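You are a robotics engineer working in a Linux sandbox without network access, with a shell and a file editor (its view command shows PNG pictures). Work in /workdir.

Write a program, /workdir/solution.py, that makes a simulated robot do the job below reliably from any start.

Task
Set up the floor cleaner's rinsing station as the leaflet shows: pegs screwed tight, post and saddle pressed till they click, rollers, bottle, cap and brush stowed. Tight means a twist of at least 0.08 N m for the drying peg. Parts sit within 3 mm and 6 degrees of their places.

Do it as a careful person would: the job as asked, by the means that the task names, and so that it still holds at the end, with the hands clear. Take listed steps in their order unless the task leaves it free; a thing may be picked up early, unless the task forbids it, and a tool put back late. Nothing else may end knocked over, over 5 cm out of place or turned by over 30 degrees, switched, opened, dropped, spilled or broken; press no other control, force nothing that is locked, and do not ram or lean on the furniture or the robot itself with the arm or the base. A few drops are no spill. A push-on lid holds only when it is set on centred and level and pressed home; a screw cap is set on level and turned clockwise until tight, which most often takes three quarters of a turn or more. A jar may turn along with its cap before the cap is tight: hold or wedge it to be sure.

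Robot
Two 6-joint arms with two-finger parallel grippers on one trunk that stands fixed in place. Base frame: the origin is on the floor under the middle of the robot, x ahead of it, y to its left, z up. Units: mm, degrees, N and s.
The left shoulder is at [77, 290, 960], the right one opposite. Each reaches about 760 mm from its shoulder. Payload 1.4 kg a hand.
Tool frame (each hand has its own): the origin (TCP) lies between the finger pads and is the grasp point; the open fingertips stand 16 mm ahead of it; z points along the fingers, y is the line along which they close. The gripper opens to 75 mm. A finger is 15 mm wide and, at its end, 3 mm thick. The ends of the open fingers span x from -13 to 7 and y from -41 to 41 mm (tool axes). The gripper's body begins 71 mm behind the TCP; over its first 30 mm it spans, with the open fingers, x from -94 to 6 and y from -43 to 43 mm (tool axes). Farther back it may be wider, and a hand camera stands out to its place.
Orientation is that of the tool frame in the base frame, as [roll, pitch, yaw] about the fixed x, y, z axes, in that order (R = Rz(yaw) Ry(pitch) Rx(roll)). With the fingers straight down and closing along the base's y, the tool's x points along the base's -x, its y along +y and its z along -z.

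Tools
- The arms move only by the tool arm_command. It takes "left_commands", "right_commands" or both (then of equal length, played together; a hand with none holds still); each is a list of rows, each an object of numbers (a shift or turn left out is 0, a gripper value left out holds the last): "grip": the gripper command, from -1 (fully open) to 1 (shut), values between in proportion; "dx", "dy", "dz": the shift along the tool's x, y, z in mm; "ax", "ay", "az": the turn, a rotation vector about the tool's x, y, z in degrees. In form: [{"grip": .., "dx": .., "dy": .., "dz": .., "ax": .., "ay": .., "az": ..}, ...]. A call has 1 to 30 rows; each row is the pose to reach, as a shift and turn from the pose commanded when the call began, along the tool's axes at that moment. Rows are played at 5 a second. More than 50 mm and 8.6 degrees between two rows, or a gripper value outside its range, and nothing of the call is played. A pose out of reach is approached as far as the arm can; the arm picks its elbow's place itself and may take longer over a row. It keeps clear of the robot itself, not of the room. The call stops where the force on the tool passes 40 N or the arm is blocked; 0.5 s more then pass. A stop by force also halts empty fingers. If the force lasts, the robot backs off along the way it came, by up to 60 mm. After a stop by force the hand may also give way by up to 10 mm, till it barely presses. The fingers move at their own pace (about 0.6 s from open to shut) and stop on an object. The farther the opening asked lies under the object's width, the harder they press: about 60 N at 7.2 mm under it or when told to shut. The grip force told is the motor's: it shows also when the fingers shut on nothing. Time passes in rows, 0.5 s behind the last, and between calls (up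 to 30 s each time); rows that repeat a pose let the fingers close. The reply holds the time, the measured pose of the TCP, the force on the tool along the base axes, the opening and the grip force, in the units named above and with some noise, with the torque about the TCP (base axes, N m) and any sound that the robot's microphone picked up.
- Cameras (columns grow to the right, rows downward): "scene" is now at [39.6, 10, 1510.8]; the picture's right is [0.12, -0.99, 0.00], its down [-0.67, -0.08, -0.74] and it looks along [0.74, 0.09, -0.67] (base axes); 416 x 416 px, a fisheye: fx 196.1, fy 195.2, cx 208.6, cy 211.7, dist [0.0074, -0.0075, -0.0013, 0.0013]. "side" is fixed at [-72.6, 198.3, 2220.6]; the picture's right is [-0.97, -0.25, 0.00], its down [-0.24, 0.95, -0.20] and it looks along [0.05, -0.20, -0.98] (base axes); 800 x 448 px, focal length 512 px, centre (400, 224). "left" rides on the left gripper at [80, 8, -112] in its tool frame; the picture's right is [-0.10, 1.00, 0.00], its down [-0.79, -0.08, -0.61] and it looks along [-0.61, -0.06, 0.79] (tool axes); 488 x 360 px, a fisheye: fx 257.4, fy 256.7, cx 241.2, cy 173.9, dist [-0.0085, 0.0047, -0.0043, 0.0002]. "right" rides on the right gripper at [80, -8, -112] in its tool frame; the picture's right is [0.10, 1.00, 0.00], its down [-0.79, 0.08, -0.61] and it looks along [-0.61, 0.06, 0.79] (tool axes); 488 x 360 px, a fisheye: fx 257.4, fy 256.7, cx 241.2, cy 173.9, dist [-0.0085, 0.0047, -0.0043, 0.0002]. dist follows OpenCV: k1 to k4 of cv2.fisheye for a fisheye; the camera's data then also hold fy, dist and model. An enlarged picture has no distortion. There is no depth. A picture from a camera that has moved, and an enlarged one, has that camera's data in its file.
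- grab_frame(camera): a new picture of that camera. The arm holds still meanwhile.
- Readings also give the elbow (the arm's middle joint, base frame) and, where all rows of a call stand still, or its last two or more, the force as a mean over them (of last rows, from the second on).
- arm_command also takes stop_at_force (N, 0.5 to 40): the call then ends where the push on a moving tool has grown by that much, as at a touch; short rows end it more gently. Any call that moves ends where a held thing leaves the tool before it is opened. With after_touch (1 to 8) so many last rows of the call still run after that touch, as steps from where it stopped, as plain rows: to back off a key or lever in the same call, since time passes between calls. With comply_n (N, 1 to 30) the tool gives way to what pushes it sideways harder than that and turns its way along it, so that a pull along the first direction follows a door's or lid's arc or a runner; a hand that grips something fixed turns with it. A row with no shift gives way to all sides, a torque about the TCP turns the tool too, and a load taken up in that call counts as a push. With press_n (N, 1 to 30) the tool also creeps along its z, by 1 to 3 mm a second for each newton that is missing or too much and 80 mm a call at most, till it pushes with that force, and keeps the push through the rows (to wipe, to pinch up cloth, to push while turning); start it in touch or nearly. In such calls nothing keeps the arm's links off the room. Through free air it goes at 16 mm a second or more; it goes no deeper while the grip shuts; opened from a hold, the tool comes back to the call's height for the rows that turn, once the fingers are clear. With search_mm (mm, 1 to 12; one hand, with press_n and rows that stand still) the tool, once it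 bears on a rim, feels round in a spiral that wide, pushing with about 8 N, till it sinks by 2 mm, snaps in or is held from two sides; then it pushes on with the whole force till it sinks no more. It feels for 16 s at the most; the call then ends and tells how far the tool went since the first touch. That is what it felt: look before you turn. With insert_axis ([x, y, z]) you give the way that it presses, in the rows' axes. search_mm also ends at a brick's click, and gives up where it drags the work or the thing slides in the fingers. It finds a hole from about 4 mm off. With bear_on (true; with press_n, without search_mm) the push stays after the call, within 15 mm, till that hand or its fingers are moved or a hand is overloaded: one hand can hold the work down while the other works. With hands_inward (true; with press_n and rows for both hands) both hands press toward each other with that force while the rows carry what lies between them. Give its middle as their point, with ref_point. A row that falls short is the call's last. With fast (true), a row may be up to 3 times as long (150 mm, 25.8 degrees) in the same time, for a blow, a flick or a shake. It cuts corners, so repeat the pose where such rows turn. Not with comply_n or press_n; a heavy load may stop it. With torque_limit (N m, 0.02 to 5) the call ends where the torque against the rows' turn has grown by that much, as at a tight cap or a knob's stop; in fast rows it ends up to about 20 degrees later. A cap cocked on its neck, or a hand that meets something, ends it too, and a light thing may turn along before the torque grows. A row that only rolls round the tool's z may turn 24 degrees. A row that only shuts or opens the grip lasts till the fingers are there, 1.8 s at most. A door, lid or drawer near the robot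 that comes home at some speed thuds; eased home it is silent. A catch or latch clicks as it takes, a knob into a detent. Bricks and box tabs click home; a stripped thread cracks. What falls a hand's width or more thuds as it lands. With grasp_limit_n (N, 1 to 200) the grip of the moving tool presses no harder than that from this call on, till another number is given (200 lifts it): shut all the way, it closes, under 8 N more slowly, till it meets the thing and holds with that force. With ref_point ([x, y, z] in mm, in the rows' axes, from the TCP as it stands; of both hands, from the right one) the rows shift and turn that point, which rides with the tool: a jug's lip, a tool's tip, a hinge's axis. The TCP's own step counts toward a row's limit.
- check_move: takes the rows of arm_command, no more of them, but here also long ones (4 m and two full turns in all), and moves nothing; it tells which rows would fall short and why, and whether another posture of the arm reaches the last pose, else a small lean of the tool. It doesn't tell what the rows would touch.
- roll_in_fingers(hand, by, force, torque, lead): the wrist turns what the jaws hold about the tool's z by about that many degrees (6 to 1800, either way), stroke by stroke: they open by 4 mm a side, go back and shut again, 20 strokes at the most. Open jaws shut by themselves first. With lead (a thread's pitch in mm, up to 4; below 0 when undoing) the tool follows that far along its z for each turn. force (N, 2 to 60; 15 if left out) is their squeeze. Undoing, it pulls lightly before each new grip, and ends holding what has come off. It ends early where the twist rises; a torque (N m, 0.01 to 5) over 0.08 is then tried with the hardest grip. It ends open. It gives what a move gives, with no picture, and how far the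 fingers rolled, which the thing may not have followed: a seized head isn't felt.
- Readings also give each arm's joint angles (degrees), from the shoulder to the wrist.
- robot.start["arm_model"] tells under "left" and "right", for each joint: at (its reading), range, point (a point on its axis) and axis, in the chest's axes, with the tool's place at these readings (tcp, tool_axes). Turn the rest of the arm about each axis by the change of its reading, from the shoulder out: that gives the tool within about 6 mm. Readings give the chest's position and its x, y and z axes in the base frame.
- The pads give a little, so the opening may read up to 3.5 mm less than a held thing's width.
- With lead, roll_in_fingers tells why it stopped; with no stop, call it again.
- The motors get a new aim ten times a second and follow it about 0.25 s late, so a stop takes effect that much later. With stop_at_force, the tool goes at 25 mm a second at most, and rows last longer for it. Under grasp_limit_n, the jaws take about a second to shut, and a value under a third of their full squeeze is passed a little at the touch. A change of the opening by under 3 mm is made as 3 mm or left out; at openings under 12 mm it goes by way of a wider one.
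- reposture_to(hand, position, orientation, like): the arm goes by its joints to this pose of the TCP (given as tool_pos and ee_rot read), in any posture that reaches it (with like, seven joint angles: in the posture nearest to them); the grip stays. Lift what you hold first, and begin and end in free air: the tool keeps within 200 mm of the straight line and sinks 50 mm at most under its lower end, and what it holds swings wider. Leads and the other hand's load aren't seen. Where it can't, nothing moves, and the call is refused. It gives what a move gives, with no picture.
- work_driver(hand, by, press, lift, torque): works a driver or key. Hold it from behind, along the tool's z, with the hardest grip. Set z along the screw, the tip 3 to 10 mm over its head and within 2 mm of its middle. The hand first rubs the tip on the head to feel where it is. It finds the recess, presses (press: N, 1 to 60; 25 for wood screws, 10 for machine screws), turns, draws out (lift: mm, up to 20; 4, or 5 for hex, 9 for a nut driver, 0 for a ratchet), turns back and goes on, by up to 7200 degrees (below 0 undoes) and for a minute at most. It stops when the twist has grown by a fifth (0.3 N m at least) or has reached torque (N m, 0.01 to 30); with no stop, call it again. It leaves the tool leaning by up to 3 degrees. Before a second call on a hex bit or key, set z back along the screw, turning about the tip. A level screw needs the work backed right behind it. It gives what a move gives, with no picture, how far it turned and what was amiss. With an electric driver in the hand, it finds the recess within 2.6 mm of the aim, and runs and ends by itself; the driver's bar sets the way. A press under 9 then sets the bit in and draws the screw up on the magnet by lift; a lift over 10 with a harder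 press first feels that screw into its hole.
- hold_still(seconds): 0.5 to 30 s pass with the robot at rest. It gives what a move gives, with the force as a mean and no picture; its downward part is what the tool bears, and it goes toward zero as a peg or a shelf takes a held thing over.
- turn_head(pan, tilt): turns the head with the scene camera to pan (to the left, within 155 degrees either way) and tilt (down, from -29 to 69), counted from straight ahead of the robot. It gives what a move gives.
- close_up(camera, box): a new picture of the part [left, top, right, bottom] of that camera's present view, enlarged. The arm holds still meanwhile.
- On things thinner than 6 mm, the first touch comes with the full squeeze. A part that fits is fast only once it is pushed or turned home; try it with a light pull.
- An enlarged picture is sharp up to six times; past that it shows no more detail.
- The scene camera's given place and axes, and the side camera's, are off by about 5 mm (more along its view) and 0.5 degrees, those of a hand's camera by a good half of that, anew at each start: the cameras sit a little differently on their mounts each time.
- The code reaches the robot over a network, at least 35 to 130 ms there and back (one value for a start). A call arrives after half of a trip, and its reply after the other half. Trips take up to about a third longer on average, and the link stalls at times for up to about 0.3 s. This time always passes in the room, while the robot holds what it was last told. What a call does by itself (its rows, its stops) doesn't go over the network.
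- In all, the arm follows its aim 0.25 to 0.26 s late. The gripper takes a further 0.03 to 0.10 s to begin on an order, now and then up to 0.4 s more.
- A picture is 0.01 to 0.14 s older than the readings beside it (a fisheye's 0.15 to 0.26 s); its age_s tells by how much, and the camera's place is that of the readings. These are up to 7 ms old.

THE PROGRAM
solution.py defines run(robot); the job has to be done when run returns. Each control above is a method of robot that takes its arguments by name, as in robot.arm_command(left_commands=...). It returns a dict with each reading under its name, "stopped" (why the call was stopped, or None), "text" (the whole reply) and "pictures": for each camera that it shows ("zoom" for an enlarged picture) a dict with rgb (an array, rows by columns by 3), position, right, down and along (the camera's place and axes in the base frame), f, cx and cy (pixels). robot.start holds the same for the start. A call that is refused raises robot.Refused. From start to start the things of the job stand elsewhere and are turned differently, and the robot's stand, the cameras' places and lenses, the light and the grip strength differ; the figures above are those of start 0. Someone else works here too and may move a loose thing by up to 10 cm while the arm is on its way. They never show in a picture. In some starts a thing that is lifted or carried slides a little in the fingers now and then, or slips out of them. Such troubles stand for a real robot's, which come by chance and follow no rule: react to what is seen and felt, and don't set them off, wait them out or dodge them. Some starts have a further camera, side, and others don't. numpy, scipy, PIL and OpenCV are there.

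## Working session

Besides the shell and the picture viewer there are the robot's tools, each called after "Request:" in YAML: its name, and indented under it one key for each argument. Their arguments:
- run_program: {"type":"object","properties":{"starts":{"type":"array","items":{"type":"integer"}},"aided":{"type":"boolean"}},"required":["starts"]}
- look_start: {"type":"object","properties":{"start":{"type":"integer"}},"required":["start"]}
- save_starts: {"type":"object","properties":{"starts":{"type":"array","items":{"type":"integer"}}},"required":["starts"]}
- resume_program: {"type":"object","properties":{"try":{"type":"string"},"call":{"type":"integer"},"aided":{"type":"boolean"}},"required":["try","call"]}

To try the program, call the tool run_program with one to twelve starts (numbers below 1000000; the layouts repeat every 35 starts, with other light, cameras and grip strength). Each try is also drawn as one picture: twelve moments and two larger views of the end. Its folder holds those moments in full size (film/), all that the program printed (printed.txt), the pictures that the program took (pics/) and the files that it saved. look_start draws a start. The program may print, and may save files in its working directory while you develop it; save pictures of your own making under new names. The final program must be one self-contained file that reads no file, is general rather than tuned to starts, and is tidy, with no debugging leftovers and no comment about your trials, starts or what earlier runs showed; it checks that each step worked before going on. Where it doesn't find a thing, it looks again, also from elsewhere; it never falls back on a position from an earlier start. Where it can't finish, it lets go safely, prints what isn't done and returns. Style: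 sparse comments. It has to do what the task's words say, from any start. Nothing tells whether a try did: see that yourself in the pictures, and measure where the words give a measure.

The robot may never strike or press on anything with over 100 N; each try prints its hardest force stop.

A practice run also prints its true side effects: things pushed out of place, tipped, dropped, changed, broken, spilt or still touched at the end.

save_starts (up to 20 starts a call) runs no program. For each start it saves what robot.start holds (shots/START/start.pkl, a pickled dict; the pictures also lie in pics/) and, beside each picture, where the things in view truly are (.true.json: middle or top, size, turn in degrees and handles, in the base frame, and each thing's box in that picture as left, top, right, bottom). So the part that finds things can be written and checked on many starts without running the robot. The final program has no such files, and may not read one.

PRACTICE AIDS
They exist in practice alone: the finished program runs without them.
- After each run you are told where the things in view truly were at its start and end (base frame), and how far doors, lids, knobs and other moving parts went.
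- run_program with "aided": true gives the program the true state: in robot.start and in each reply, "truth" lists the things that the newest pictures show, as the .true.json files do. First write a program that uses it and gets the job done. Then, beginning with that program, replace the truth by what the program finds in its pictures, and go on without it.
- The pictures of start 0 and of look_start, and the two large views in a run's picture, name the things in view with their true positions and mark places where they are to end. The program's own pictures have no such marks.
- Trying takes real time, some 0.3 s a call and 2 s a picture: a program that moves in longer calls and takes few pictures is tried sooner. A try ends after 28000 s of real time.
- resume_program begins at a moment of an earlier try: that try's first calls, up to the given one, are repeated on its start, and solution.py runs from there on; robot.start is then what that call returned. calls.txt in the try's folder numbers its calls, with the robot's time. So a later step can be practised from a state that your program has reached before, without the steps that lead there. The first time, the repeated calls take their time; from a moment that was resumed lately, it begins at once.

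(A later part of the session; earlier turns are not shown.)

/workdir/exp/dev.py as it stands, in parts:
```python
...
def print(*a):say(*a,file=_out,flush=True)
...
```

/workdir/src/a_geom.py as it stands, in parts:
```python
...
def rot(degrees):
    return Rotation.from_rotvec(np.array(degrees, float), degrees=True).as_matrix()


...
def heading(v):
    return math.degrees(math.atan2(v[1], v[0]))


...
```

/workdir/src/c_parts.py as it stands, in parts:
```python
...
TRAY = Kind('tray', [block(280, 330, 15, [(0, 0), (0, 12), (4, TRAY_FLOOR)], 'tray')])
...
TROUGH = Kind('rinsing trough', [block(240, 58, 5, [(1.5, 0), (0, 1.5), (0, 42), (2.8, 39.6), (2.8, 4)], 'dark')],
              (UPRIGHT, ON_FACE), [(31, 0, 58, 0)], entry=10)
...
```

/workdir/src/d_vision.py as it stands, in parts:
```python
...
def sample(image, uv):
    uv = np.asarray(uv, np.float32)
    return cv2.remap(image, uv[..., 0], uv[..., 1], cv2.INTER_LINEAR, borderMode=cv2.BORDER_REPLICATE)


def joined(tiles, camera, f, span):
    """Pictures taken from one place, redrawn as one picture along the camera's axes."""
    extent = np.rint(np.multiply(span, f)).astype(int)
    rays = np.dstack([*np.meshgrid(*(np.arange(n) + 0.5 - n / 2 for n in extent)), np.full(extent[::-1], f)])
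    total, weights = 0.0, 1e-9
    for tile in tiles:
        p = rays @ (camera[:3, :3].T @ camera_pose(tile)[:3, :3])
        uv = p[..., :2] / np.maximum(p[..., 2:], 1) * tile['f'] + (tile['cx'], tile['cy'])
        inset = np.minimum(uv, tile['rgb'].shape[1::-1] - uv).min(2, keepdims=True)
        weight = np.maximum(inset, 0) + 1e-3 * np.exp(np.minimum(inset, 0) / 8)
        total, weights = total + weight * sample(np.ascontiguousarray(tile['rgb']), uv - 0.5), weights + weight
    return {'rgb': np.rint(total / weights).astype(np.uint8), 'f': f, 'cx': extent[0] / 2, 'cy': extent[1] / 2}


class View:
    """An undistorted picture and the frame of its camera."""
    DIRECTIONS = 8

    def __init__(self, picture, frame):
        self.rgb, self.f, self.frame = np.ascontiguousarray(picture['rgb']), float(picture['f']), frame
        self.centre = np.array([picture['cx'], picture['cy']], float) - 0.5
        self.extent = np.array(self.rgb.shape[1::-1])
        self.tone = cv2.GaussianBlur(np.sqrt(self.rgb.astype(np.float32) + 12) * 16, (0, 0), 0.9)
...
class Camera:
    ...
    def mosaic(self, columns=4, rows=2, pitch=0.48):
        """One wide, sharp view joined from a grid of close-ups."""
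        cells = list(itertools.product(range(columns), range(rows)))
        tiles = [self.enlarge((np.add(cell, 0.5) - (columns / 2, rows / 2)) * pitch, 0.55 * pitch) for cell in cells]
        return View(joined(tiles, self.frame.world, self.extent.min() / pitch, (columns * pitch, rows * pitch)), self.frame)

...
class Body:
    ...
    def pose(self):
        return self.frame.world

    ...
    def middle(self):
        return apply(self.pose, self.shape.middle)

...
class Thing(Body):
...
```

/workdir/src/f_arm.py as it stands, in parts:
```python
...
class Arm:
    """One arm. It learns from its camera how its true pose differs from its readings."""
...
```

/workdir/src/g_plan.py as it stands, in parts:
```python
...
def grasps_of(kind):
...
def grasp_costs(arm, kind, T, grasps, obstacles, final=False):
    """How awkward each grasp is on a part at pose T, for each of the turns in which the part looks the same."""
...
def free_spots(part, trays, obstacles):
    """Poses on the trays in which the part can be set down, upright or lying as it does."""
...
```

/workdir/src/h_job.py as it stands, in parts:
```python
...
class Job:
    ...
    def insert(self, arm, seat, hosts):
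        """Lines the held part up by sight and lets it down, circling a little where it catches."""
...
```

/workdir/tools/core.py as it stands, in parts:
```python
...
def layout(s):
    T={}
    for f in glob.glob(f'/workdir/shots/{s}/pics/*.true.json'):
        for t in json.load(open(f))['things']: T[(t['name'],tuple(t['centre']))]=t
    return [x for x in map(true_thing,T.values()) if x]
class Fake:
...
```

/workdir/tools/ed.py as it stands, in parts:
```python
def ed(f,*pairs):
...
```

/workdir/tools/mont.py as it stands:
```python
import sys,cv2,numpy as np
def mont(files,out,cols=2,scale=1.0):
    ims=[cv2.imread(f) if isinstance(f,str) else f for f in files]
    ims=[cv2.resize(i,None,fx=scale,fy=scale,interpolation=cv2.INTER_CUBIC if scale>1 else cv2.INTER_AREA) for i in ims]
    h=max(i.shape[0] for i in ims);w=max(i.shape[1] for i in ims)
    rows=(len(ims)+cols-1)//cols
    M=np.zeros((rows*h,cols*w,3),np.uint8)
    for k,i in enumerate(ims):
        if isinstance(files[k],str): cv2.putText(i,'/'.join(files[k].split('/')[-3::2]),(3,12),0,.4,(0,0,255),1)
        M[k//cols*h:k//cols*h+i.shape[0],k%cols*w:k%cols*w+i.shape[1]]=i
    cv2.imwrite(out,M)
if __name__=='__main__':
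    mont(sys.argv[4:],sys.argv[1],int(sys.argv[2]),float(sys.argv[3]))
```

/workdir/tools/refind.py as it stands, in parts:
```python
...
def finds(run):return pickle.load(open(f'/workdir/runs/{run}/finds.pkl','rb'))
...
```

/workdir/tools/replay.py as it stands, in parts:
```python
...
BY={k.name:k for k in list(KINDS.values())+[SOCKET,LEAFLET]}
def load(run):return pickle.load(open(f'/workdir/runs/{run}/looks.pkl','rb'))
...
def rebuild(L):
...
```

View /workdir/runs/018_start47/film.png

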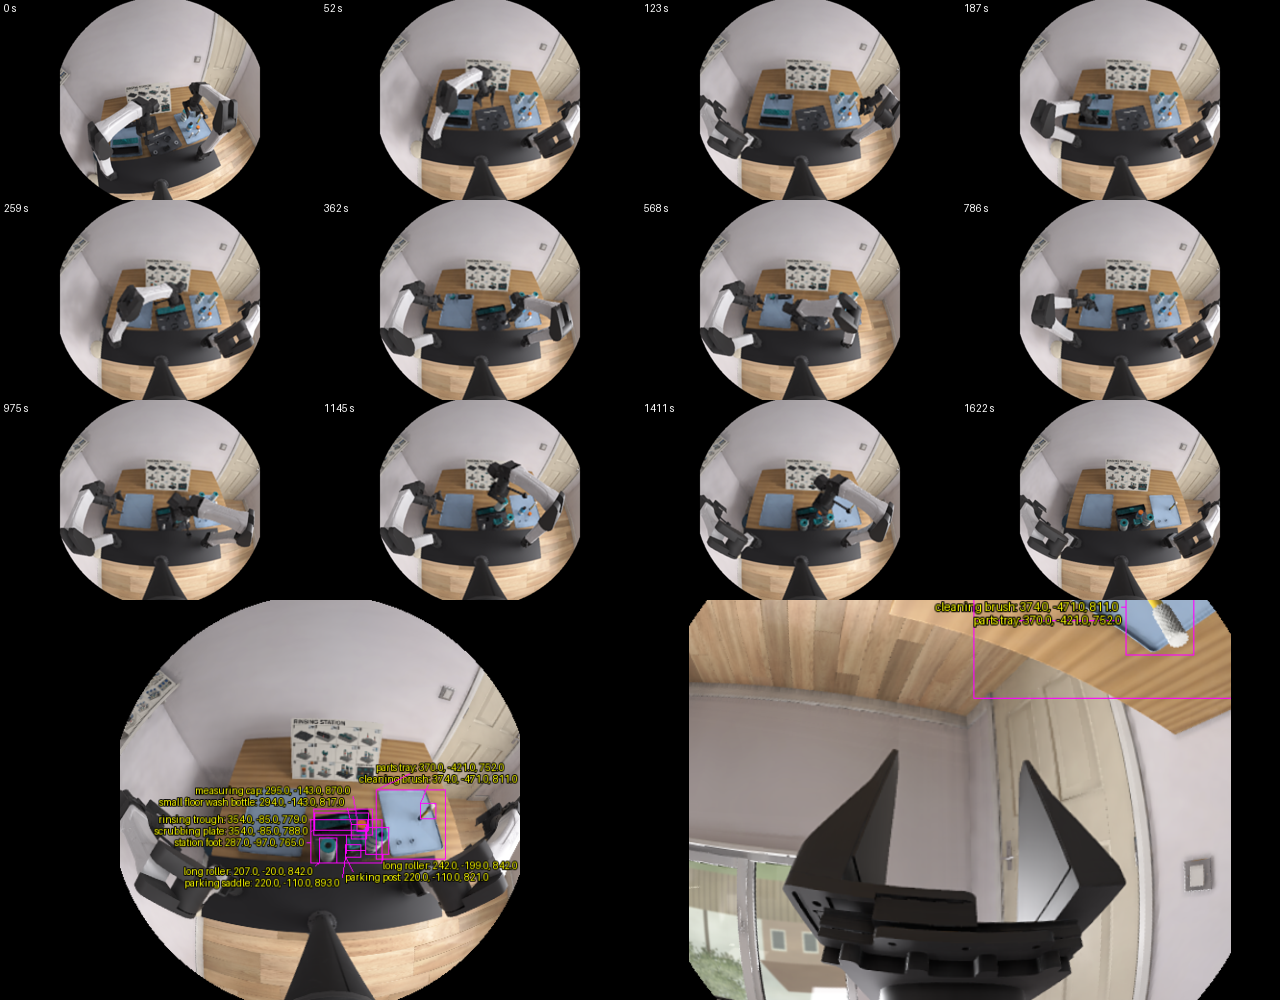

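```bash
cd /workdir && ./py tools/refind.py 018_start47 37 38 30; sed -n 165,186p runs/018_start47/dev.txt | cut -c1-260; cat tools/core.py
```

```text
37 bottle 30/-18/73/80 [ 289. -146.  817.] [-0. -0.  1.] [([294.0, -142.0, 817.0], 0)]
38 bottle 43/7/67/72 [ 288. -146.  817.] [ 0. -0.  1.] [([294.0, -142.0, 817.0], 0)]
30 bottle 108/35/69/100 [ 332. -358.  804.] [0. 0. 1.] [([336.0, -352.0, 803.0], 0)]
 look57 [654] t1042 r roller* ok foH59 foS53 foW58 peH84 peS54 peW58 roH74 roS66 roW58 d [-0.3, 0.1, -0.1, 0.0, -0.2, -0.1] arm [-0.6, 0.8, -0.6] 0.3 host [0.3, 0.1] cpu1.0
 look58 [659] t1046 r roller* ok foH60 foS54 foW60 peH79 peS53 peW59 roH75 roS62 roW61 d [-0.0, 0.0, -0.0, -0.2, 0.0, -0.5] arm [-0.2, 0.2, 1.3] 0.3 host [0.2, 0.2] cpu1.0
   level 70 height 71.2 [ 1.19 -0.25] [0.7 0.1 0.7]
   level -3 height -0.2 [0.34 1.41] [-0.9  0.   4.1]
 look59 [670] t1060 r roller ok foH59 foS52 foW63 roH78 roS58 roW62 d [0.1, -0.6, -0.1, -0.1, -0.2, 0.8] arm [0.5, -0.2, -0.6] 0.4 host [0.6, 0.0] cpu0.4
   SEATED roller False [ 0.3   0.19 -0.35] [0.2  0.27]
 confirm tra 133/89/53/83 tra 190/109/61/100 foo 98/20/46/100 lea 115/82/47/100 pla 85/56/62/69 tro 69/42/49/52 rol 106/23/70/100 rol 78/16/59/100 bot 91/25/64/100 cap 118/47/63/100 bru 75/38/57/92 cpu3
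STEP 8 roller 680
 look60 [685] t1084 r roller ok roH74 roS74 d [3.4, -4.5, 1.8, -0.0, 0.1, -2.6] arm [-0.9, -0.4, -0.5] 0.3 host [] cpu0.3
 look61 [701] t1104 r roller* ok foH61 foS33 foW57 peH77 peW53 roH54 roS78 roW59 d [-2.6, -4.2, 28.5, 3.2, -16.6, -4.5] arm [0.3, 0.5, -1.0] 0.6 host [0.5, 0.5] cpu1.0
 look62 [708] t1112 r roller* ok foH57 foS40 foW55 peW63 roH76 roS75 roW73 d [-11.1, 5.5, 0.7, -4.7, -9.3, -1.8] arm [0.1, 0.4, 1.3] 0.3 host [0.1, 0.2] cpu1.2
Looking again: the right arm does not reach far enough
 confirm tra 131/89/53/85 tra 190/109/61/100 foo 100/20/47/100 lea 114/81/47/100 pla 84/54/62/70 tro 64/25/50/57 rol 78/14/60/100 bot 89/25/63/100 cap 115/45/62/100 bru 72/37/56/92 cpu3
STEP 8 roller 721
 look63 [733] t1154 r roller* ok foH64 foW54 peW62 roH76 roW70 d [0.4, -0.0, 0.1, -0.0, 0.3, 0.0] arm [-0.6, -0.3, -0.2] 0.3 host [0.4, 0.2] cpu1.0
 look64 [739] t1159 r roller* ok foH65 foW57 peW70 roH77 roW68 d [-0.0, -0.0, -0.0, 0.0, -0.0, 0.0] arm [-0.7, 0.3, -0.1] 0.1 host [0.5, 0.1] cpu1.2
   level 70 height 70.3 [-0.26 -0.31] [-0.5  0.  -0.3]
   level -3 height -0.7 [-0.45 -0.05] [-0.2 -0.3  1.5]
 look65 [751] t1174 r roller ok foH69 foW60 peH70 roH78 roW69 d [0.2, -0.4, 0.1, 0.1, -0.1, 0.8] arm [0.9, 0.2, -0.4] 0.2 host [0.4, 0.2] cpu0.4
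   SEATED roller False [-0.3  -0.24 -0.66] [-0.04  0.09]
 confirm tra 143/91/54/90 tra 185/105/61/100 foo 97/15/47/100 lea 115/82/47/100 pla 83/57/59/70 tro 66/32/49/56 rol 87/12/66/99 rol 78/15/60/100 bot 88/23/64/100 cap 116/48/61/100 bru 73/38/56/92 cpu3
STEP 9 bottle 762
import os;os.environ['OPENBLAS_NUM_THREADS']='1'
import sys,glob,json,pickle,time;sys.path.insert(0,'/workdir/tools')
from mont import mont
for f in sorted(glob.glob('/workdir/src/*.py')):exec(compile(open(f).read(),f,'exec'))
cv2.setNumThreads(1)
np.set_printoptions(precision=2,suppress=True,linewidth=200)
KINDS={k.name.split()[-1]:k for k in (TRAY,FOOT,TROUGH,PLATE,PEG,POST,SADDLE,ROLLER,BOTTLE,CAP,BRUSH)}
def true_thing(t):
    k=KINDS.get(t['name'].split()[-1])
    if k:
        R=rot(Z*t['yaw'])@rot(X*t['tilt']);return Thing(k,pose(np.array(t['centre'])-R@(Z*t['size'][2]/2),R))
def layout(s):
    T={}
    for f in glob.glob(f'/workdir/shots/{s}/pics/*.true.json'):
        for t in json.load(open(f))['things']: T[(t['name'],tuple(t['centre']))]=t
    return [x for x in map(true_thing,T.values()) if x]
class Fake:
    def __init__(s,n):s.start=pickle.load(open(f'/workdir/shots/{n}/start.pkl','rb'))
    def reposture_to(s,**k):return s.start
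```

View /workdir/v/a.png

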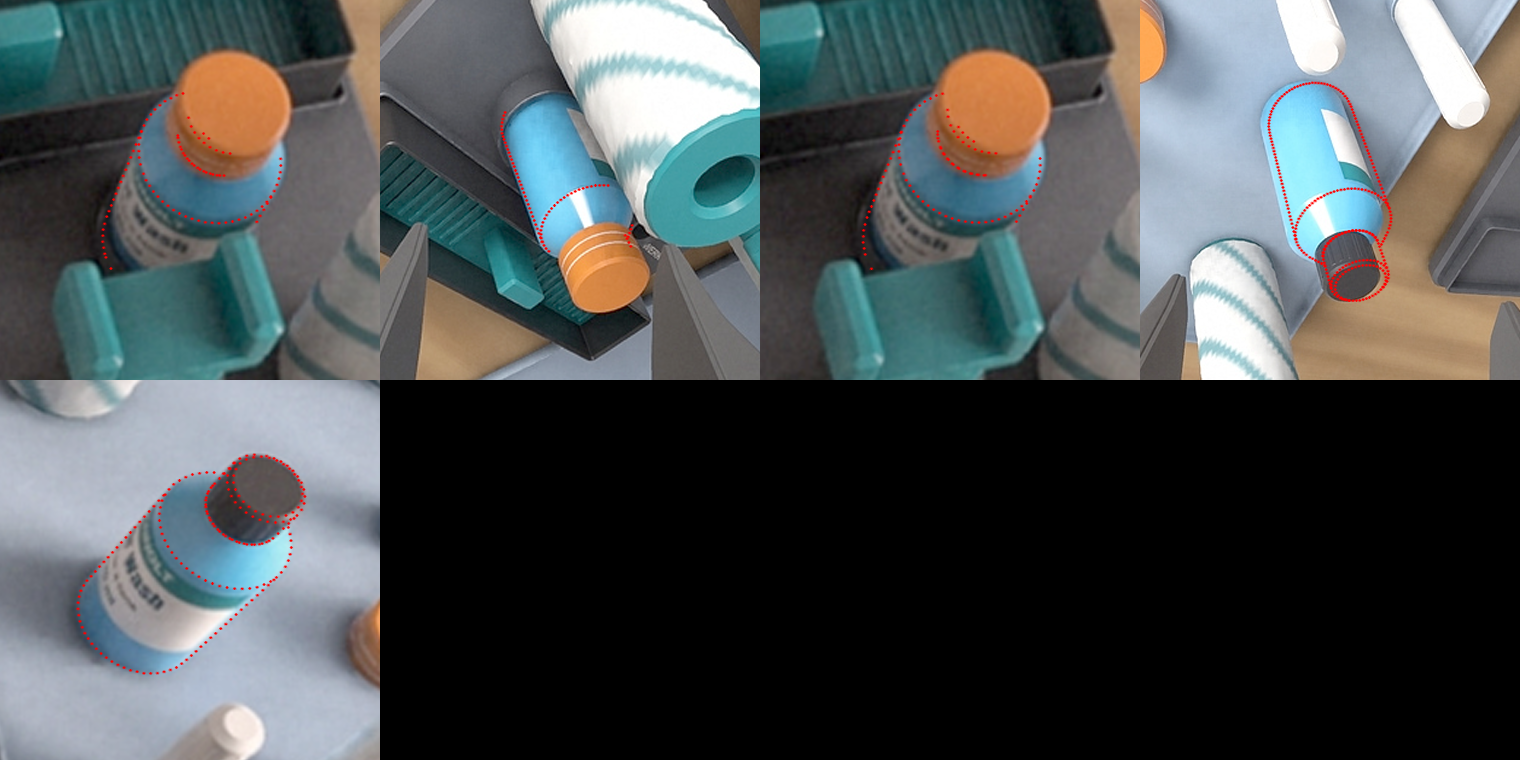

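```bash
cd /workdir && cat tools/replay.py; ls runs/018_start16/pics | head -8; for f in $(ls runs/018_start16/pics/*.json | grep -v true | sed -n 5,8p); do echo $f; cut -c1-400 $f | tr -d '\n ' | cut -c1-300; echo; done; ./py tools/plantest.py 16 19 15; cat tools/body.py | head -60
```

```text
from core import *
BY={k.name:k for k in list(KINDS.values())+[SOCKET,LEAFLET]}
def load(run):return pickle.load(open(f'/workdir/runs/{run}/looks.pkl','rb'))
def pic(v):return dict(v,rgb=cv2.imdecode(v['jpg'],1)[...,::-1])
def rebuild(L):
    job=Job.__new__(Job);R=Fake(0);job.robot=R;job.arms=[Arm(R,h) for h in SIDE]
    for a,d in zip(job.arms,L['arms']):
        for k,v in d.items():setattr(a,k,v)
        a.camera.frame.local=d['mount']
        for l,T in zip(a.links,a.frames(a.q)):l.local=T
    arm=[a for a in job.arms if a.hand==L['hand']][0]
    job.things=[Thing(BY[n],T) for n,T,_ in L['things']];foot=job.all(FOOT)[0];job.placed={0:foot};job.foot=foot
    for t,(n,T,st) in zip(job.things,L['things']):
        if st=='held':arm.held=t;t.frame.attach(arm.frame)
        elif st:t.frame.attach(foot.frame)
    job.scene=Camera(R,'scene',R.start['pictures']['scene']);job.scene.frame.local=L['views'][1]['cam']
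    for c,v in zip((arm.camera,job.scene,[a for a in job.arms if a is not arm][0].camera),L['views']):c.view=lambda *a,V=View(pic(v),c.frame):V
    return job,arm,job.things[L['part']],[job.things[k] for k in L['hosts']]
def true_of(L,t):
    c=[x for x in map(true_thing,L['truth']) if x and x.kind is t.kind]
    return min(c,key=lambda x:norm(x.middle-t.middle)) if c else None
def draw(fit,views,size=700):
    ims=[]
    for v in views:
        s=size/v.rgb.shape[1];im=cv2.resize((255*(v.rgb[...,::-1]/255.)**.6).astype('u1'),None,fx=s,fy=s,interpolation=cv2.INTER_CUBIC)
        for t in fit.traces:
            if t.view is v:
                for u in (t.pixels()+.5)*s-.5:cv2.circle(im,tuple(int(c) for c in np.clip(u,-99,1999)*16),10,(0,0,255) if t.body is fit.traces[-1].body else(0,255,0),-1,cv2.LINE_AA,4)
        ims.append(im)
    return ims
if __name__=='__main__':
    LL=load(sys.argv[1]);ims=[]
    for k in map(int,sys.argv[2:]):
        L=LL[k];job,arm,part,hosts=rebuild(L);tr=true_of(L,part);b=part.middle;t0=time.time()
        ok=job.look(arm,part,L['spreads'],hosts);fit,views=job.last_fit
        print(k,part.kind.name,ok,[round(t.support,2) for t in fit.traces],'was',b-tr.middle,'now',part.middle-tr.middle,'%.1fs'%(time.time()-t0))
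        ims+=draw(fit,views)
    mont(ims[-len(views):],'/workdir/v/a.png',len(views))
000_left.json
000_left.png
000_right.json
000_right.png
000_scene.json
000_scene.png
000_side.json
000_side.png
runs/018_start16/pics/007_scene.json
{"position":[22.5,-0.0,1486.5],"right":[0.0001,-1.0,0.0],"down":[-0.8657,-0.0001,-0.5006],"along":[0.5006,0.0,-0.8657],"f":196.1,"cx":208.6,"cy":211.7,"fy":195.2,"dist":[0.0074,-0.0075,-0.0013,0.0013],"model":"fisheye","age_s":0.242}

runs/018_start16/pics/008_zoom.json
{"position":[22.5,-0.0,1486.5],"right":[0.0001,-1.0,0.0],"down":[-0.8656,-0.0001,-0.5007],"along":[0.5007,0.0001,-0.8656],"f":789.6,"cx":773.8,"cy":399.1,"age_s":0.235}

runs/018_start16/pics/009_zoom.json
{"position":[22.5,-0.0,1486.5],"right":[0.0001,-1.0,0.0],"down":[-0.8656,-0.0001,-0.5007],"along":[0.5007,0.0001,-0.8656],"f":790.6,"cx":774.2,"cy":18.4,"age_s":0.229}

runs/018_start16/pics/010_zoom.json
{"position":[22.5,-0.0,1486.5],"right":[0.0002,-1.0,0.0],"down":[-0.8656,-0.0001,-0.5007],"along":[0.5007,0.0001,-0.8656],"f":787.6,"cx":395.7,"cy":397.1,"age_s":0.255}

16 [365. -86.] -83 trou:L14r>L10(1) plat:L10(1) peg:R10(1) peg:R10(1) post:R40>R10(1) sadd:L0>L30(2) roll:R30(1) roll:R20(1) bott:R30(1) cap:R10(1) brus:R10(1) 12s
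19 [377. 100.] -86 trou:L10(1) plat:L0(1) peg:L20(1) peg:R20(1) post:L0>L30(2) sadd:L0>L30(2) roll:L50(1) roll:R30(1) bott:L40(1) cap:R30(1) brus:R20(1) 11s
15 [368. -57.] -88 trou:L0(1) plat:L10(1) peg:R20(1) peg:R10(1) post:L30(2) sadd:L30(2) roll:R30(1) roll:R20(1) bott:R10(1) cap:R20(1) brus:R10(1) 3s
from core import *
import re
B=[];FREE=[];why=collections.Counter()
for s in (0,1):
    for h,P,t in pickle.load(open(f'/workdir/runs/017_start{s}/body.pkl','rb')):
        m=re.search(r'\(row (\d+): ([^;]*);',t);q=inverse(h,P)
        if not m:
            why[t[:30]]+=1
            if 'every row' in t:FREE+=[(h,x) for x in q[::-4]]
            continue
        why[m[2]]+=1;k=int(m[1])-1
        if k>0:
            FREE+=[(h,x) for x in q[:k][::-4]]
            if 'body' in m[2]:B.append((h,q[k],s))
def balls(h,q,opening=75):
    F=arm_frames(h,q);b=arm_balls(h,opening);return np.vstack([np.c_[apply(F[k],v[:,:3])*(1,SIDE[h],1),v[:,3]] for k,v in b.items()])
if __name__=='__main__':
    print(why,len(B),len(FREE))
    FB=np.vstack([balls(h,q)[-21:] for h,q in FREE]);ims=[]
    for z in (780,820,860,900,940,980):
        im=np.zeros((400,1000,3),'u1')
        for x,y,zz,r in FB:
            if abs(zz-z)<r:cv2.circle(im,(int(y+300),int(x+100)),int(math.sqrt(r*r-(zz-z)**2)),(255,255,255),-1)
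        for x in range(-100,300,50):cv2.line(im,(0,x+100),(999,x+100),(0,0,255));cv2.putText(im,str(x),(0,x+98),0,.5,(0,160,0),2)
        for y in range(-300,700,100):cv2.line(im,(y+300,0),(y+300,399),(0,0,255));cv2.putText(im,str(y),(y+302,30),0,.5,(0,160,0),2)
        cv2.putText(im,f'z {z}',(400,390),0,.7,(255,0,0),2);ims.append(im)
    mont(ims,'/workdir/v/a.png',2,.7)
```

```bash
cd /workdir && cat tools/ed.py && cat > /tmp/e.py <<'E'
import sys;sys.path.insert(0,'/workdir/tools')
from ed import ed
ed('d_vision.py',('def joined(','class View:'),'''def joined(tiles, f, span):
    """Close-ups of one view, redrawn as one picture."""
    extent = np.rint(np.multiply(span, f)).astype(int)
    rays = (np.indices(extent).T + 0.5 - extent / 2) / f
    total, weights = 0.0, 1e-9
    for tile in tiles:
        uv = rays * tile['f'] + (tile['cx'], tile['cy'])
        inset = np.minimum(uv, tile['rgb'].shape[1::-1] - uv).min(2, keepdims=True)
        weight = np.maximum(inset, 0) + 1e-3 * np.exp(np.minimum(inset, 0) / 8)
        total, weights = total + weight * sample(np.ascontiguousarray(tile['rgb']), uv - 0.5), weights + weight
    return {'rgb': np.rint(total / weights).astype(np.uint8), 'f': f, 'cx': extent[0] / 2, 'cy': extent[1] / 2}


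''','joined(tiles, self.frame.world, self','joined(tiles, self')
E
./py /tmp/e.py; grep -n "class View" -B4 -A2 src/d_vision.py
cat > /tmp/m.py <<'E'
import sys;sys.path.insert(0,'/workdir/tools')
from replay import *
L=load('018_start16')[-1];job,arm,part,hosts=rebuild(L);arm=job.arms[0];print(arm.errors)
for s in range(20):
    t=[t for t in layout(s) if t.kind is TROUGH]
    if t:print(s,t[0].middle[:2].round(),round(heading(t[0].pose[:3,0])),end=' | ')
print()
R=Fake(0);a0=Arm(R,'left');g=grasps_of(TROUGH)
for A in (a0,arm):
  for x in range(200,250,5):
    o=[]
    for y in range(180,480,30):
        c=grasp_costs(A,TROUGH,pose((x,y,744),rot(Z*-92)),g,[]).min(0)+g.cost;k=c.argmin();o.append('%5.1f%s'%(c[k],'r' if g.rolled[k] else ' '))
    print(x,*o)
E
./py /tmp/m.py
```

```text
def ed(f,*pairs):
    f='/workdir/'+f;s=open(f).read()
    for a,b in zip(pairs[::2],pairs[1::2]):
        if isinstance(a,tuple):
            i=s.index(a[0]);j=s.index(a[1],i+1) if a[1] else len(s);s=s[:i]+b+s[j:]
        else:
            assert s.count(a)==1,(s.count(a),a);s=s.replace(a,b)
    open(f,'w').write(s)
59-        total, weights = total + weight * sample(np.ascontiguousarray(tile['rgb']), uv - 0.5), weights + weight
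60-    return {'rgb': np.rint(total / weights).astype(np.uint8), 'f': f, 'cx': extent[0] / 2, 'cy': extent[1] / 2}
61-
62-
63:class View:
64-    """An undistorted picture and the frame of its camera."""
65-    DIRECTIONS = 8
[-4.89 -3.24  1.51  0.41 -0.38 -0.   -0.2   0.28  0.19 -0.12  0.64 -0.15  0.5  -0.13 -0.13  0.09 -0.02  0.02]
0 [326. 301.] -87 | 1 [298. 436.] 86 | 2 [333. 310.] -94 | 3 [336. 365.] -89 | 4 [279. 295.] -86 | 5 [334. 415.] -90 | 6 [375. 439.] -95 | 7 [334. 291.] -91 | 8 [387. 371.] -94 | 9 [328. 325.] -96 | 10 [308. 268.] -87 | 11 [344. 393.] -93 | 12 [259. 221.] -92 | 13 [370. 363.] -89 | 14 [359. 259.] -87 | 15 [241. 283.] -93 | 16 [224. 236.] -92 | 17 [351. 344.] -91 | 18 [276. 281.] -86 | 19 [233. 455.] -99 | 
200   inf    inf    inf    inf    inf    inf    inf    inf   11.9r   4.0 
205  10.9r  11.0r  11.0r  11.0r  11.0r  10.9r  10.9r  10.9r  10.3r   3.3 
210   9.0r   9.0r   9.0r   8.9r   8.9r   8.9r   8.9r   8.9r   8.5r   2.7 
215   7.3r   7.3r   7.3r   7.3r   7.2r   7.2r   7.2r   7.2r   5.9r   2.3 
220   6.5r   6.5r   6.6r   6.5r   6.5r   6.5r   6.4r   6.4r   4.0    1.9 
225   5.7r   5.7r   5.7r   5.6r   5.6r   5.6r   5.5r   5.5r   3.3    1.6 
230   4.8r   4.9r   4.9r   4.8r   4.8r   4.8r   4.7r   4.7r   2.8    1.4 
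235   3.9    3.9    3.8    3.7    3.7    3.7    3.6    3.6    2.5    1.3 
240   3.0    2.9    2.9    2.8    2.8    2.7    2.7    2.7    2.1    1.2 
245   2.4    2.3    2.3    2.2    2.2    2.1    2.1    2.1    1.8    1.2 
200  10.6r  10.5r  10.5r  10.5r  10.5r  10.8r  10.8r  10.8r   9.8r   2.8 
205   8.7r   8.7r   8.6r   8.6r   8.6r   8.6r   8.6r   8.6r   7.9r   2.4 
210   7.2r   7.2r   7.2r   7.2r   7.1r   7.1r   7.1r   7.1r   4.8    2.0 
215   6.5r   6.5r   6.5r   6.5r   6.4r   6.4r   6.4r   6.4r   3.4    1.7 
220   5.6r   5.6r   5.6r   5.5r   5.5r   5.5r   5.4r   5.4r   3.0    1.5 
225   4.8r   4.8r   4.8r   4.8r   4.7r   4.7r   4.7r   4.7r   2.6    1.4 
230   3.8    3.7    3.7    3.6    3.6    3.6    3.5    3.6    2.3    1.3 
235   2.9    2.9    2.8    2.7    2.7    2.7    2.6    2.6    1.9    1.2 
240   2.3    2.3    2.2    2.2    2.1    2.1    2.1    2.1    1.7    1.1 
245   1.8    1.8    1.8    1.8    1.7    1.7    1.7    1.7    1.4    1.1 Traceback (most recent call last):
  File "/tmp/e.py", line 3, in <module>
    ed('d_vision.py',('def joined(','class View:'),'''def joined(tiles, f, span):
    ~~^^^^^^^^^^^^^^^^^^^^^^^^^^^^^^^^^^^^^^^^^^^^^^^^^^^^^^^^^^^^^^^^^^^^^^^^^^^
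        """Close-ups of one view, redrawn as one picture."""
        ^^^^^^^^^^^^^^^^^^^^^^^^^^^^^^^^^^^^^^^^^^^^^^^^^^^^
    ...<10 lines>...
    
    
    ''','joined(tiles, self.frame.world, self','joined(tiles, self')
    ^^^^^^^^^^^^^^^^^^^^^^^^^^^^^^^^^^^^^^^^^^^^^^^^^^^^^^^^^^^^^^^^
  File "/workdir/tools/ed.py", line 2, in ed
    f='/workdir/'+f;s=open(f).read()
                      ~~~~^^^
FileNotFoundError: [Errno 2] No such file or directory: '/workdir/d_vision.py'
```

```bash
cd /workdir && sed -i "s#ed('d_vision.py'#ed('src/d_vision.py'#" /tmp/e.py && ./py /tmp/e.py; cat > /tmp/m.py <<'E'
import sys;sys.path.insert(0,'/workdir/tools')
from refind import *
L=load('018_start16')[-1];job,arm,part,hosts=rebuild(L);arm=job.arms[0]
F=finds('018_start16')[38];th=[Thing(BY[n],T) for n,T in F['things']];p=Thing(TROUGH,F['match'][-1]);g=grasps_of(TROUGH)
c=grasp_costs(arm,TROUGH,p.pose,g,th).min(0)+g.cost;print(np.sort(c)[:10])
for t in th:
    c=grasp_costs(arm,TROUGH,p.pose,g,[t]).min(0)+g.cost;print(t.kind.name,t.middle.round(),np.sort(c)[:3])
print([(T[:2,3].round(),round(heading(T[:3,0]))) for T in free_spots(p,[t for t in th if t.kind is TRAY],th)])
E
./py /tmp/m.py; ./py tools/plantest.py 0 1 2 3 4 5 6 7 8 9 10 11 12 13 14 17 18
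```

```text
[4.68 4.72 4.73 4.73 4.78 4.8  4.81 4.96 4.97 4.99]
tray [ 367. -437.  746.] [4.68 4.72 4.73]
tray [365. 235. 746.] [4.68 4.72 4.73]
station foot [360. -90. 765.] [4.68 4.72 4.73]
leaflet [ 697. -102.  873.] [4.68 4.72 4.73]
roller [ 444. -409.  814.] [4.68 4.72 4.73]
brush [ 362. -479.  811.] [4.68 4.72 4.73]
measuring cap [ 216. -474.  756.] [4.68 4.72 4.73]
roller [ 469. -487.  815.] [4.68 4.72 4.73]
bottle [ 345. -401.  804.] [4.68 4.72 4.73]
drying peg [ 258. -336.  789.] [4.68 4.72 4.73]
drying peg [ 257. -402.  790.] [4.68 4.72 4.73]
parking post [439. 160. 759.] [4.68 4.72 4.73]
scrubbing plate [319. 231. 772.] [4.68 4.72 4.73]
parking saddle [463. 263. 761.] [4.68 4.72 4.73]
socket [ 362. -479.  754.] [4.68 4.72 4.73]
socket [ 258. -336.  753.] [4.68 4.72 4.73]
socket [ 257. -402.  754.] [4.68 4.72 4.73]
[]
0 [422.   8.] -92 trou:L0(1) plat:L0(1) peg:R40(1) peg:R20(1) post:L0>L30(2) sadd:L10>L30(2) roll:R50(2) roll:R30(1) bott:R40(1) cap:R20(1) brus:R20(1) 11s
1 [371.  40.] 162 trou:L0(1) plat:L0(1) peg:R10(1) peg:R0(1) post:L50(2) sadd:L40(2) roll:R40(1) roll:R20(1) bott:R10(1) cap:R30(1) brus:R20(1) 3s
2 [466. -12.] -98 trou:L10(1) plat:L10(1) peg:L40(1) peg:R20(1) post:L18r>L30(2) sadd:L20(2) roll:R60(2) roll:R30(1) bott:R40(1) cap:R30(1) brus:R20(1) 6s
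3 [429.  46.] 18 trou:L20(1) plat:L20(1) peg:R10(1) peg:L50(1) post:L20(1) sadd:L30>L30(2) roll:R30(1) roll:R50(2) bott:R0(1) cap:R20(1) brus:R40(1) 7s
4 [350. -10.] 11 trou:L10(1) plat:L20(1) peg:R0(1) peg:R30(1) post:L20(2) sadd:L30(2) roll:R20(1) roll:R40(1) bott:R0(1) cap:R10(1) brus:R20(1) 3s
5 [413. 119.] -88 trou:L0(1) plat:L0(1) peg:L20(1) peg:R30(1) post:L10>L30(2) sadd:L20(1) roll:L60(2) roll:R40(1) bott:L40(1) cap:R40(1) brus:R30(1) 7s
6 [489. 102.] -101 trou:L0(1) plat:L10(1) peg:L30(1) peg:R30(1) post:L10>L30(2) sadd:L30>L20(2) roll:L60(1) roll:R40(1) bott:R50(1) cap:R50(1) brus:R40(1) 8s
7 [441. -13.] -3 trou:L20(2) plat:L30(1) peg:R10(1) peg:R40(1) post:L20(4) sadd:L20(1) roll:R40(1) roll:R50(2) bott:R0(1) cap:R10(1) brus:R30(1) 3s
8 [516.  49.] -89 trou:L10(1) plat:L10(1) peg:L40(1) peg:R40(1) post:L20>L30(2) sadd:L31r>L30(2) roll:L70(2) roll:R50(1) bott:R40(1) cap:R40(1) brus:R40(1) 7s
9 [379. -56.] -88 trou:L10(1) plat:L10(1) peg:R20(1) peg:R10(1) post:L10r>L30(2) sadd:L30(2) roll:R40(1) roll:R30(1) bott:R30(1) cap:R10(1) brus:R10(1) 6s
10 [408. -88.] 4 trou:R40(1) plat:L40(1) peg:R10(1) peg:R20(1) post:L20(2) sadd:L20>L20(2) roll:R40(1) roll:R40(1) bott:R0(1) cap:R10(1) brus:R20(1) 6s
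11 [449.  54.] -84 trou:L0(1) plat:L0(1) peg:L30(1) peg:R30(1) post:L10>L30(2) sadd:L30>L20(2) roll:R60(2) roll:R40(1) bott:R40(1) cap:R30(1) brus:R30(1) 9s
12 [287. -98.] 102 trou:L10(1) plat:L20(1) peg:R10(1) peg:R0(1) post:L10>L30>L0(2) sadd:L10>L40>R10(2) roll:R20(1) roll:R20(1) bott:R0(1) cap:R10(1) brus:R10(1) 25s
13 [449.  35.] -85 trou:L0(1) plat:L10(1) peg:L40(1) peg:R30(1) post:L31r>L30(2) sadd:L30>L20(2) roll:R60(2) roll:R40(1) bott:R40(1) cap:R30(1) brus:R30(1) 8s
14 [425. -54.] -101 trou:L10(1) plat:L10(1) peg:R30(1) peg:R10(1) post:L22r>L30(2) sadd:L30(2) roll:R40(2) roll:R30(1) bott:R40(1) cap:R20(1) brus:R10(1) 6s
17 [442.  29.] 2 trou:L20(1) plat:L30(1) peg:R20(1) peg:R50(1) post:L20>L30(2) sadd:L30>L30(2) roll:R40(1) roll:R50(2) bott:R0(1) cap:R20(1) brus:R30(1) 9s
18 [377. -42.] -83 trou:L10(1) plat:L10(1) peg:R20(1) peg:R10(1) post:L30(1) sadd:L0>L30(2) roll:R40(1) roll:R20(1) bott:R30(1) cap:R20(1) brus:R10(1) 6s
```

```bash
cd /workdir && awk '/^STEP 5/,/^STEP 6/' runs/018_start72/dev.txt | cut -c1-220; echo; awk '/^STEP 2/,/^STEP 3/' runs/018_start14/dev.txt | cut -c1-220; grep -c wiggled runs/018*/dev.txt;  for d in runs/018*; do awk '/^STEP/{s=$2} /wiggled/{printf "%s ", s}' $d/dev.txt; echo; done
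```

```text
STEP 5 parking post 465
 look32 [470] t774 l post ok poH72 poS65 d [9.0, 0.3, -3.8, 0.2, 0.7, 0.3] arm [-2.1, -0.2, -2.6] 0.4 host [] cpu0.2
Looking again: the left arm does not reach far enough
 find37 [481] 1 parking post 132/59/64/100 [622. 263. 755.] [-0.06 -1.    0.01] err 18 cpu1
 find38 [483] 2 parking post 123/43/68/100 [622. 263. 755.] [-0.06 -1.    0.  ] err 17 cpu3
 confirm tra 145/98/57/80 tra 168/93/60/97 foo 138/32/54/100 lea 128/97/61/89 pla 82/42/66/67 tro 46/20/42/61 rol 125/44/70/100 rol 117/36/68/100 bot 119/46/68/100 sad 121/53/53/100 cap 129/51/66/100 bru 86/40/65/93 cpu8
STEP 5 parking post 483
 look33 [488] t811 l post ok poH64 poS58 d [6.7, -0.9, -0.8, -0.0, 0.0, 0.2] arm [-3.9, -0.9, 2.5] 0.5 host [] cpu0.2
Looking again: the left arm does not reach far enough
 look34 [503] t828 l post* ok trH62 trS54 poH75 poS69 d [0.1, 0.7, -0.1, 0.7, -0.1, 0.8] arm [-1.6, -2.9, -0.4] 0.3 host [5.8] cpu0.4
 look35 [506] t830 l post* ok trH64 trS51 poH77 poS70 d [-0.0, -0.0, -0.0, 0.1, 0.1, -0.0] arm [0.2, 0.9, 0.0] 0.2 host [0.2] cpu0.4
 look36 [511] t835 l post ok poH71 poS70 d [2.2, -0.6, -0.3, 0.0, 0.6, 0.5] arm [-0.2, 0.6, -0.7] 0.4 host [] cpu0.1
 find39 [521] 1 parking post 127/46/69/100 [374. 305. 760.] [ 1.    0.01 -0.01] err 16 cpu1
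 find40 [523] 2 parking post 126/37/73/100 [374. 306. 759.] [ 1.    0.01 -0.01] err 15 cpu3
 confirm tra 145/97/57/80 tra 161/92/60/91 foo 138/33/54/100 lea 128/97/61/89 pla 79/41/64/67 tro 47/18/43/61 rol 125/44/70/100 rol 117/36/69/100 bot 119/46/68/100 sad 121/53/53/100 cap 130/52/66/100 bru 87/39/66/93 cpu7
STEP 5 parking post 523
 look37 [528] t870 l post ok poH79 poS71 d [4.7, -1.3, -0.4, 0.2, 0.1, 0.2] arm [0.9, 1.2, 0.3] 0.2 host [] cpu0.2
 look38 [538] t883 l post* ok trH62 poH80 poS71 d [0.2, 0.0, -0.5, 0.4, 0.3, -0.2] arm [-0.8, -1.8, -1.2] 0.3 host [3.7] cpu0.3
 look39 [541] t884 l post* ok trH56 poH79 poS75 d [0.0, 0.0, -0.0, 0.2, 0.0, -0.0] arm [0.3, -0.3, -0.3] 0.0 host [2.1] cpu0.3
 look40 [546] t889 l post ok poH79 poS70 d [1.0, -0.4, -0.5, -0.3, 0.0, 0.4] arm [0.0, 0.2, 0.7] 0.2 host [] cpu0.1
 look41 [550] t893 l post ok poH67 poS70 d [0.1, -0.1, -0.2, -0.4, -0.0, -0.0] arm [0.9, 0.7, -1.5] 0.2 host [] cpu0.2
 look42 [568] t914 l post* ok foH56 foS59 foW58 poH66 poW70 d [1.7, -0.0, 0.1, -1.2, -0.6, 0.2] arm [-2.9, 1.7, -1.7] 0.6 host [0.2] cpu0.7
 look43 [573] t917 l post* ok foH68 foS56 foW61 poH66 poS60 poW71 d [0.1, -0.0, -0.1, 0.3, -0.0, 0.2] arm [1.2, 0.6, 1.5] 0.2 host [0.2] cpu0.7
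   level 14 height 13.6 [-0.37 -1.12] [ 0.   0.6 -0.3]
   level -3 height 1.4 [-0.55 -1.27] [-2.3  2.   2.4]
   press 6 [-1.5   0.1   9.33] [-20.  19. -44.   5.   7.  -0.] 
   press 11 [-1.86  0.82 12.01] [-35.  28. -65.   7.  11.  -1.] 
   [580] heard: snap
   press 16 [-0.28  0.34 16.55] [-62.  47. -98.  13.  17.  -2.] snap
 look44 [586] t933 l post ok foH70 foS62 foW61 poH69 poW65 d [0.7, 1.4, -0.2, -0.2, 1.3, -0.3] arm [1.2, 0.4, 0.2] 0.2 host [0.6] cpu0.3
   SEATED parking post True [0.33 0.52 0.48] [0.28 0.3 ]
 confirm tra 146/97/58/80 tra 167/93/59/97 foo 135/39/51/100 lea 128/97/61/89 pla 78/40/63/67 tro 51/25/43/60 rol 125/44/70/100 rol 114/36/67/100 bot 120/46/68/100 sad 123/53/53/100 cap 134/53/68/100 bru 86/40/65/93 cpu3
STEP 6 parking saddle 596

STEP 2 scrubbing plate 145
 look18 [150] t239 l plate ok plH73 plS72 d [0.8, -3.5, 0.3, -0.1, -0.2, 0.0] arm [-0.5, -0.2, -1.6] 0.7 host [] cpu0.2
 look19 [169] t259 l plate* ok foH45 foS56 foW62 trH41 trS50 trW68 plH66 plS56 plW72 d [0.2, -0.2, -0.2, -0.1, -0.4, -0.3] arm [-0.2, 0.8, 0.1] 0.5 host [0.3, 1.1] cpu1.3
 look20 [175] t263 l plate* ok foH46 foS56 foW64 trH47 trS55 trW66 plH68 plS58 plW72 d [-0.0, 0.1, 0.0, 0.0, -0.0, 0.0] arm [-0.7, -1.0, 0.3] 0.2 host [0.3, 0.6] cpu1.3
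   level 28 height 32.6 [-0.38  0.24] [-1.1  0.4 -0.9]
   wiggled, height 34.9
 look21 [190] t280 l plate* ok foH45 foS57 foW64 trH45 trS48 trW60 plH65 plS58 plW73 d [0.1, 0.0, -0.0, -0.0, 0.0, 0.0] arm [-0.0, 0.3, 0.2] 0.1 host [0.4, 0.6] cpu1.2
 look22 [198] t286 l plate* ok foH46 foS55 foW62 trH51 trS57 trW63 plH70 plS57 plW75 d [0.1, -0.0, -0.2, 0.0, 0.0, 0.1] arm [0.2, -0.2, -0.7] 0.1 host [0.3, 0.8] cpu1.3
   level 28 height 32.9 [0.31 0.09] [ 2.9 -5.1 -0.4]
   wiggled, height 32.7
 look23 [212] t302 l plate* ok foH44 foS56 foW64 trH45 trS53 trW59 plH62 plS58 plW73 d [-0.1, 0.2, 0.1, 0.0, -0.1, -0.1] arm [0.8, 0.8, 0.6] 0.1 host [0.3, 0.4] cpu1.3
 look24 [220] t308 l plate* ok foH47 foS55 foW61 trH48 trS55 trW61 plH68 plS56 plW72 d [0.0, -0.0, -0.1, 0.1, -0.1, 0.0] arm [-0.1, 0.7, -2.2] 0.4 host [0.3, 0.3] cpu1.3
   level 28 height 31.6 [-0.22 -0.63] [-1.4  0.5  2.3]
   wiggled, height 32.4
Looking again: the scrubbing plate does not go in
 confirm tra 140/93/58/78 tra 145/95/70/60 foo 171/60/55/100 lea 143/84/77/98 tro 130/79/49/99 rol 119/46/69/97 rol 116/41/65/100 bot 86/27/60/100 pos 117/48/66/96 sad 0/0/0/0 cap 124/54/62/100 bru 89/45/63/92 peg 99/52/
STEP 2 scrubbing plate 242
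 look25 [253] t351 l plate* ok foH44 foS57 foW63 trH44 trS52 trW57 plH63 plS58 plW74 d [0.1, -0.1, -0.1, -0.1, 0.1, 0.0] arm [0.2, -0.4, 1.8] 0.3 host [0.3, 0.4] cpu1.3
 look26 [258] t355 l plate* ok foH45 foS56 foW62 trH50 trS54 trW56 plH70 plS57 plW75 d [0.0, 0.0, -0.1, -0.0, 0.1, 0.0] arm [-0.6, -0.7, 0.3] 0.2 host [0.2, 0.2] cpu1.3
   level 28 height 29.2 [-0.72 -1.27] [-3.6  3.9  0.3]
   level -3 height 2.3 [-0.23 -1.3 ] [ 2.7 -3.6  0.6]
 look27 [267] t365 l plate ok foH44 foS55 foW65 trH57 trS46 trW67 plH68 plS66 plW69 d [0.7, 0.7, -1.3, 0.2, -0.4, 0.1] arm [0.8, 1.5, -0.2] 0.2 host [0.3, 0.2] cpu0.5
   SEATED scrubbing plate False [0.44 0.67 1.16] [-0.26 -0.22]
 confirm tra 139/93/57/78 tra 180/99/69/90 foo 144/43/52/100 lea 142/84/76/98 pla 81/48/63/64 tro 54/16/47/59 rol 120/45/69/98 rol 114/39/65/100 bot 86/26/61/100 pos 122/47/65/100 sad 109/48/51/100 cap 120/53/61/100 bru 
STEP 3 drying peg 277
runs/018_start14/dev.txt:10
runs/018_start15/dev.txt:6
runs/018_start16/dev.txt:0
runs/018_start19/dev.txt:6
runs/018_start47/dev.txt:4
runs/018_start70/dev.txt:8
runs/018_start71/dev.txt:10
runs/018_start72/dev.txt:4
runs/018_start73/dev.txt:4
runs/018_start82/dev.txt:4
1 2 2 2 3 3 5 5 6 11 
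1 3 5 6 9 10 

1 2 3 6 6 7 
1 2 5 5 
2 4 5 6 7 9 10 11 
2 3 4 6 7 8 9 10 11 11 
3 3 6 9 
3 6 9 9 
1 5 5 10 
```

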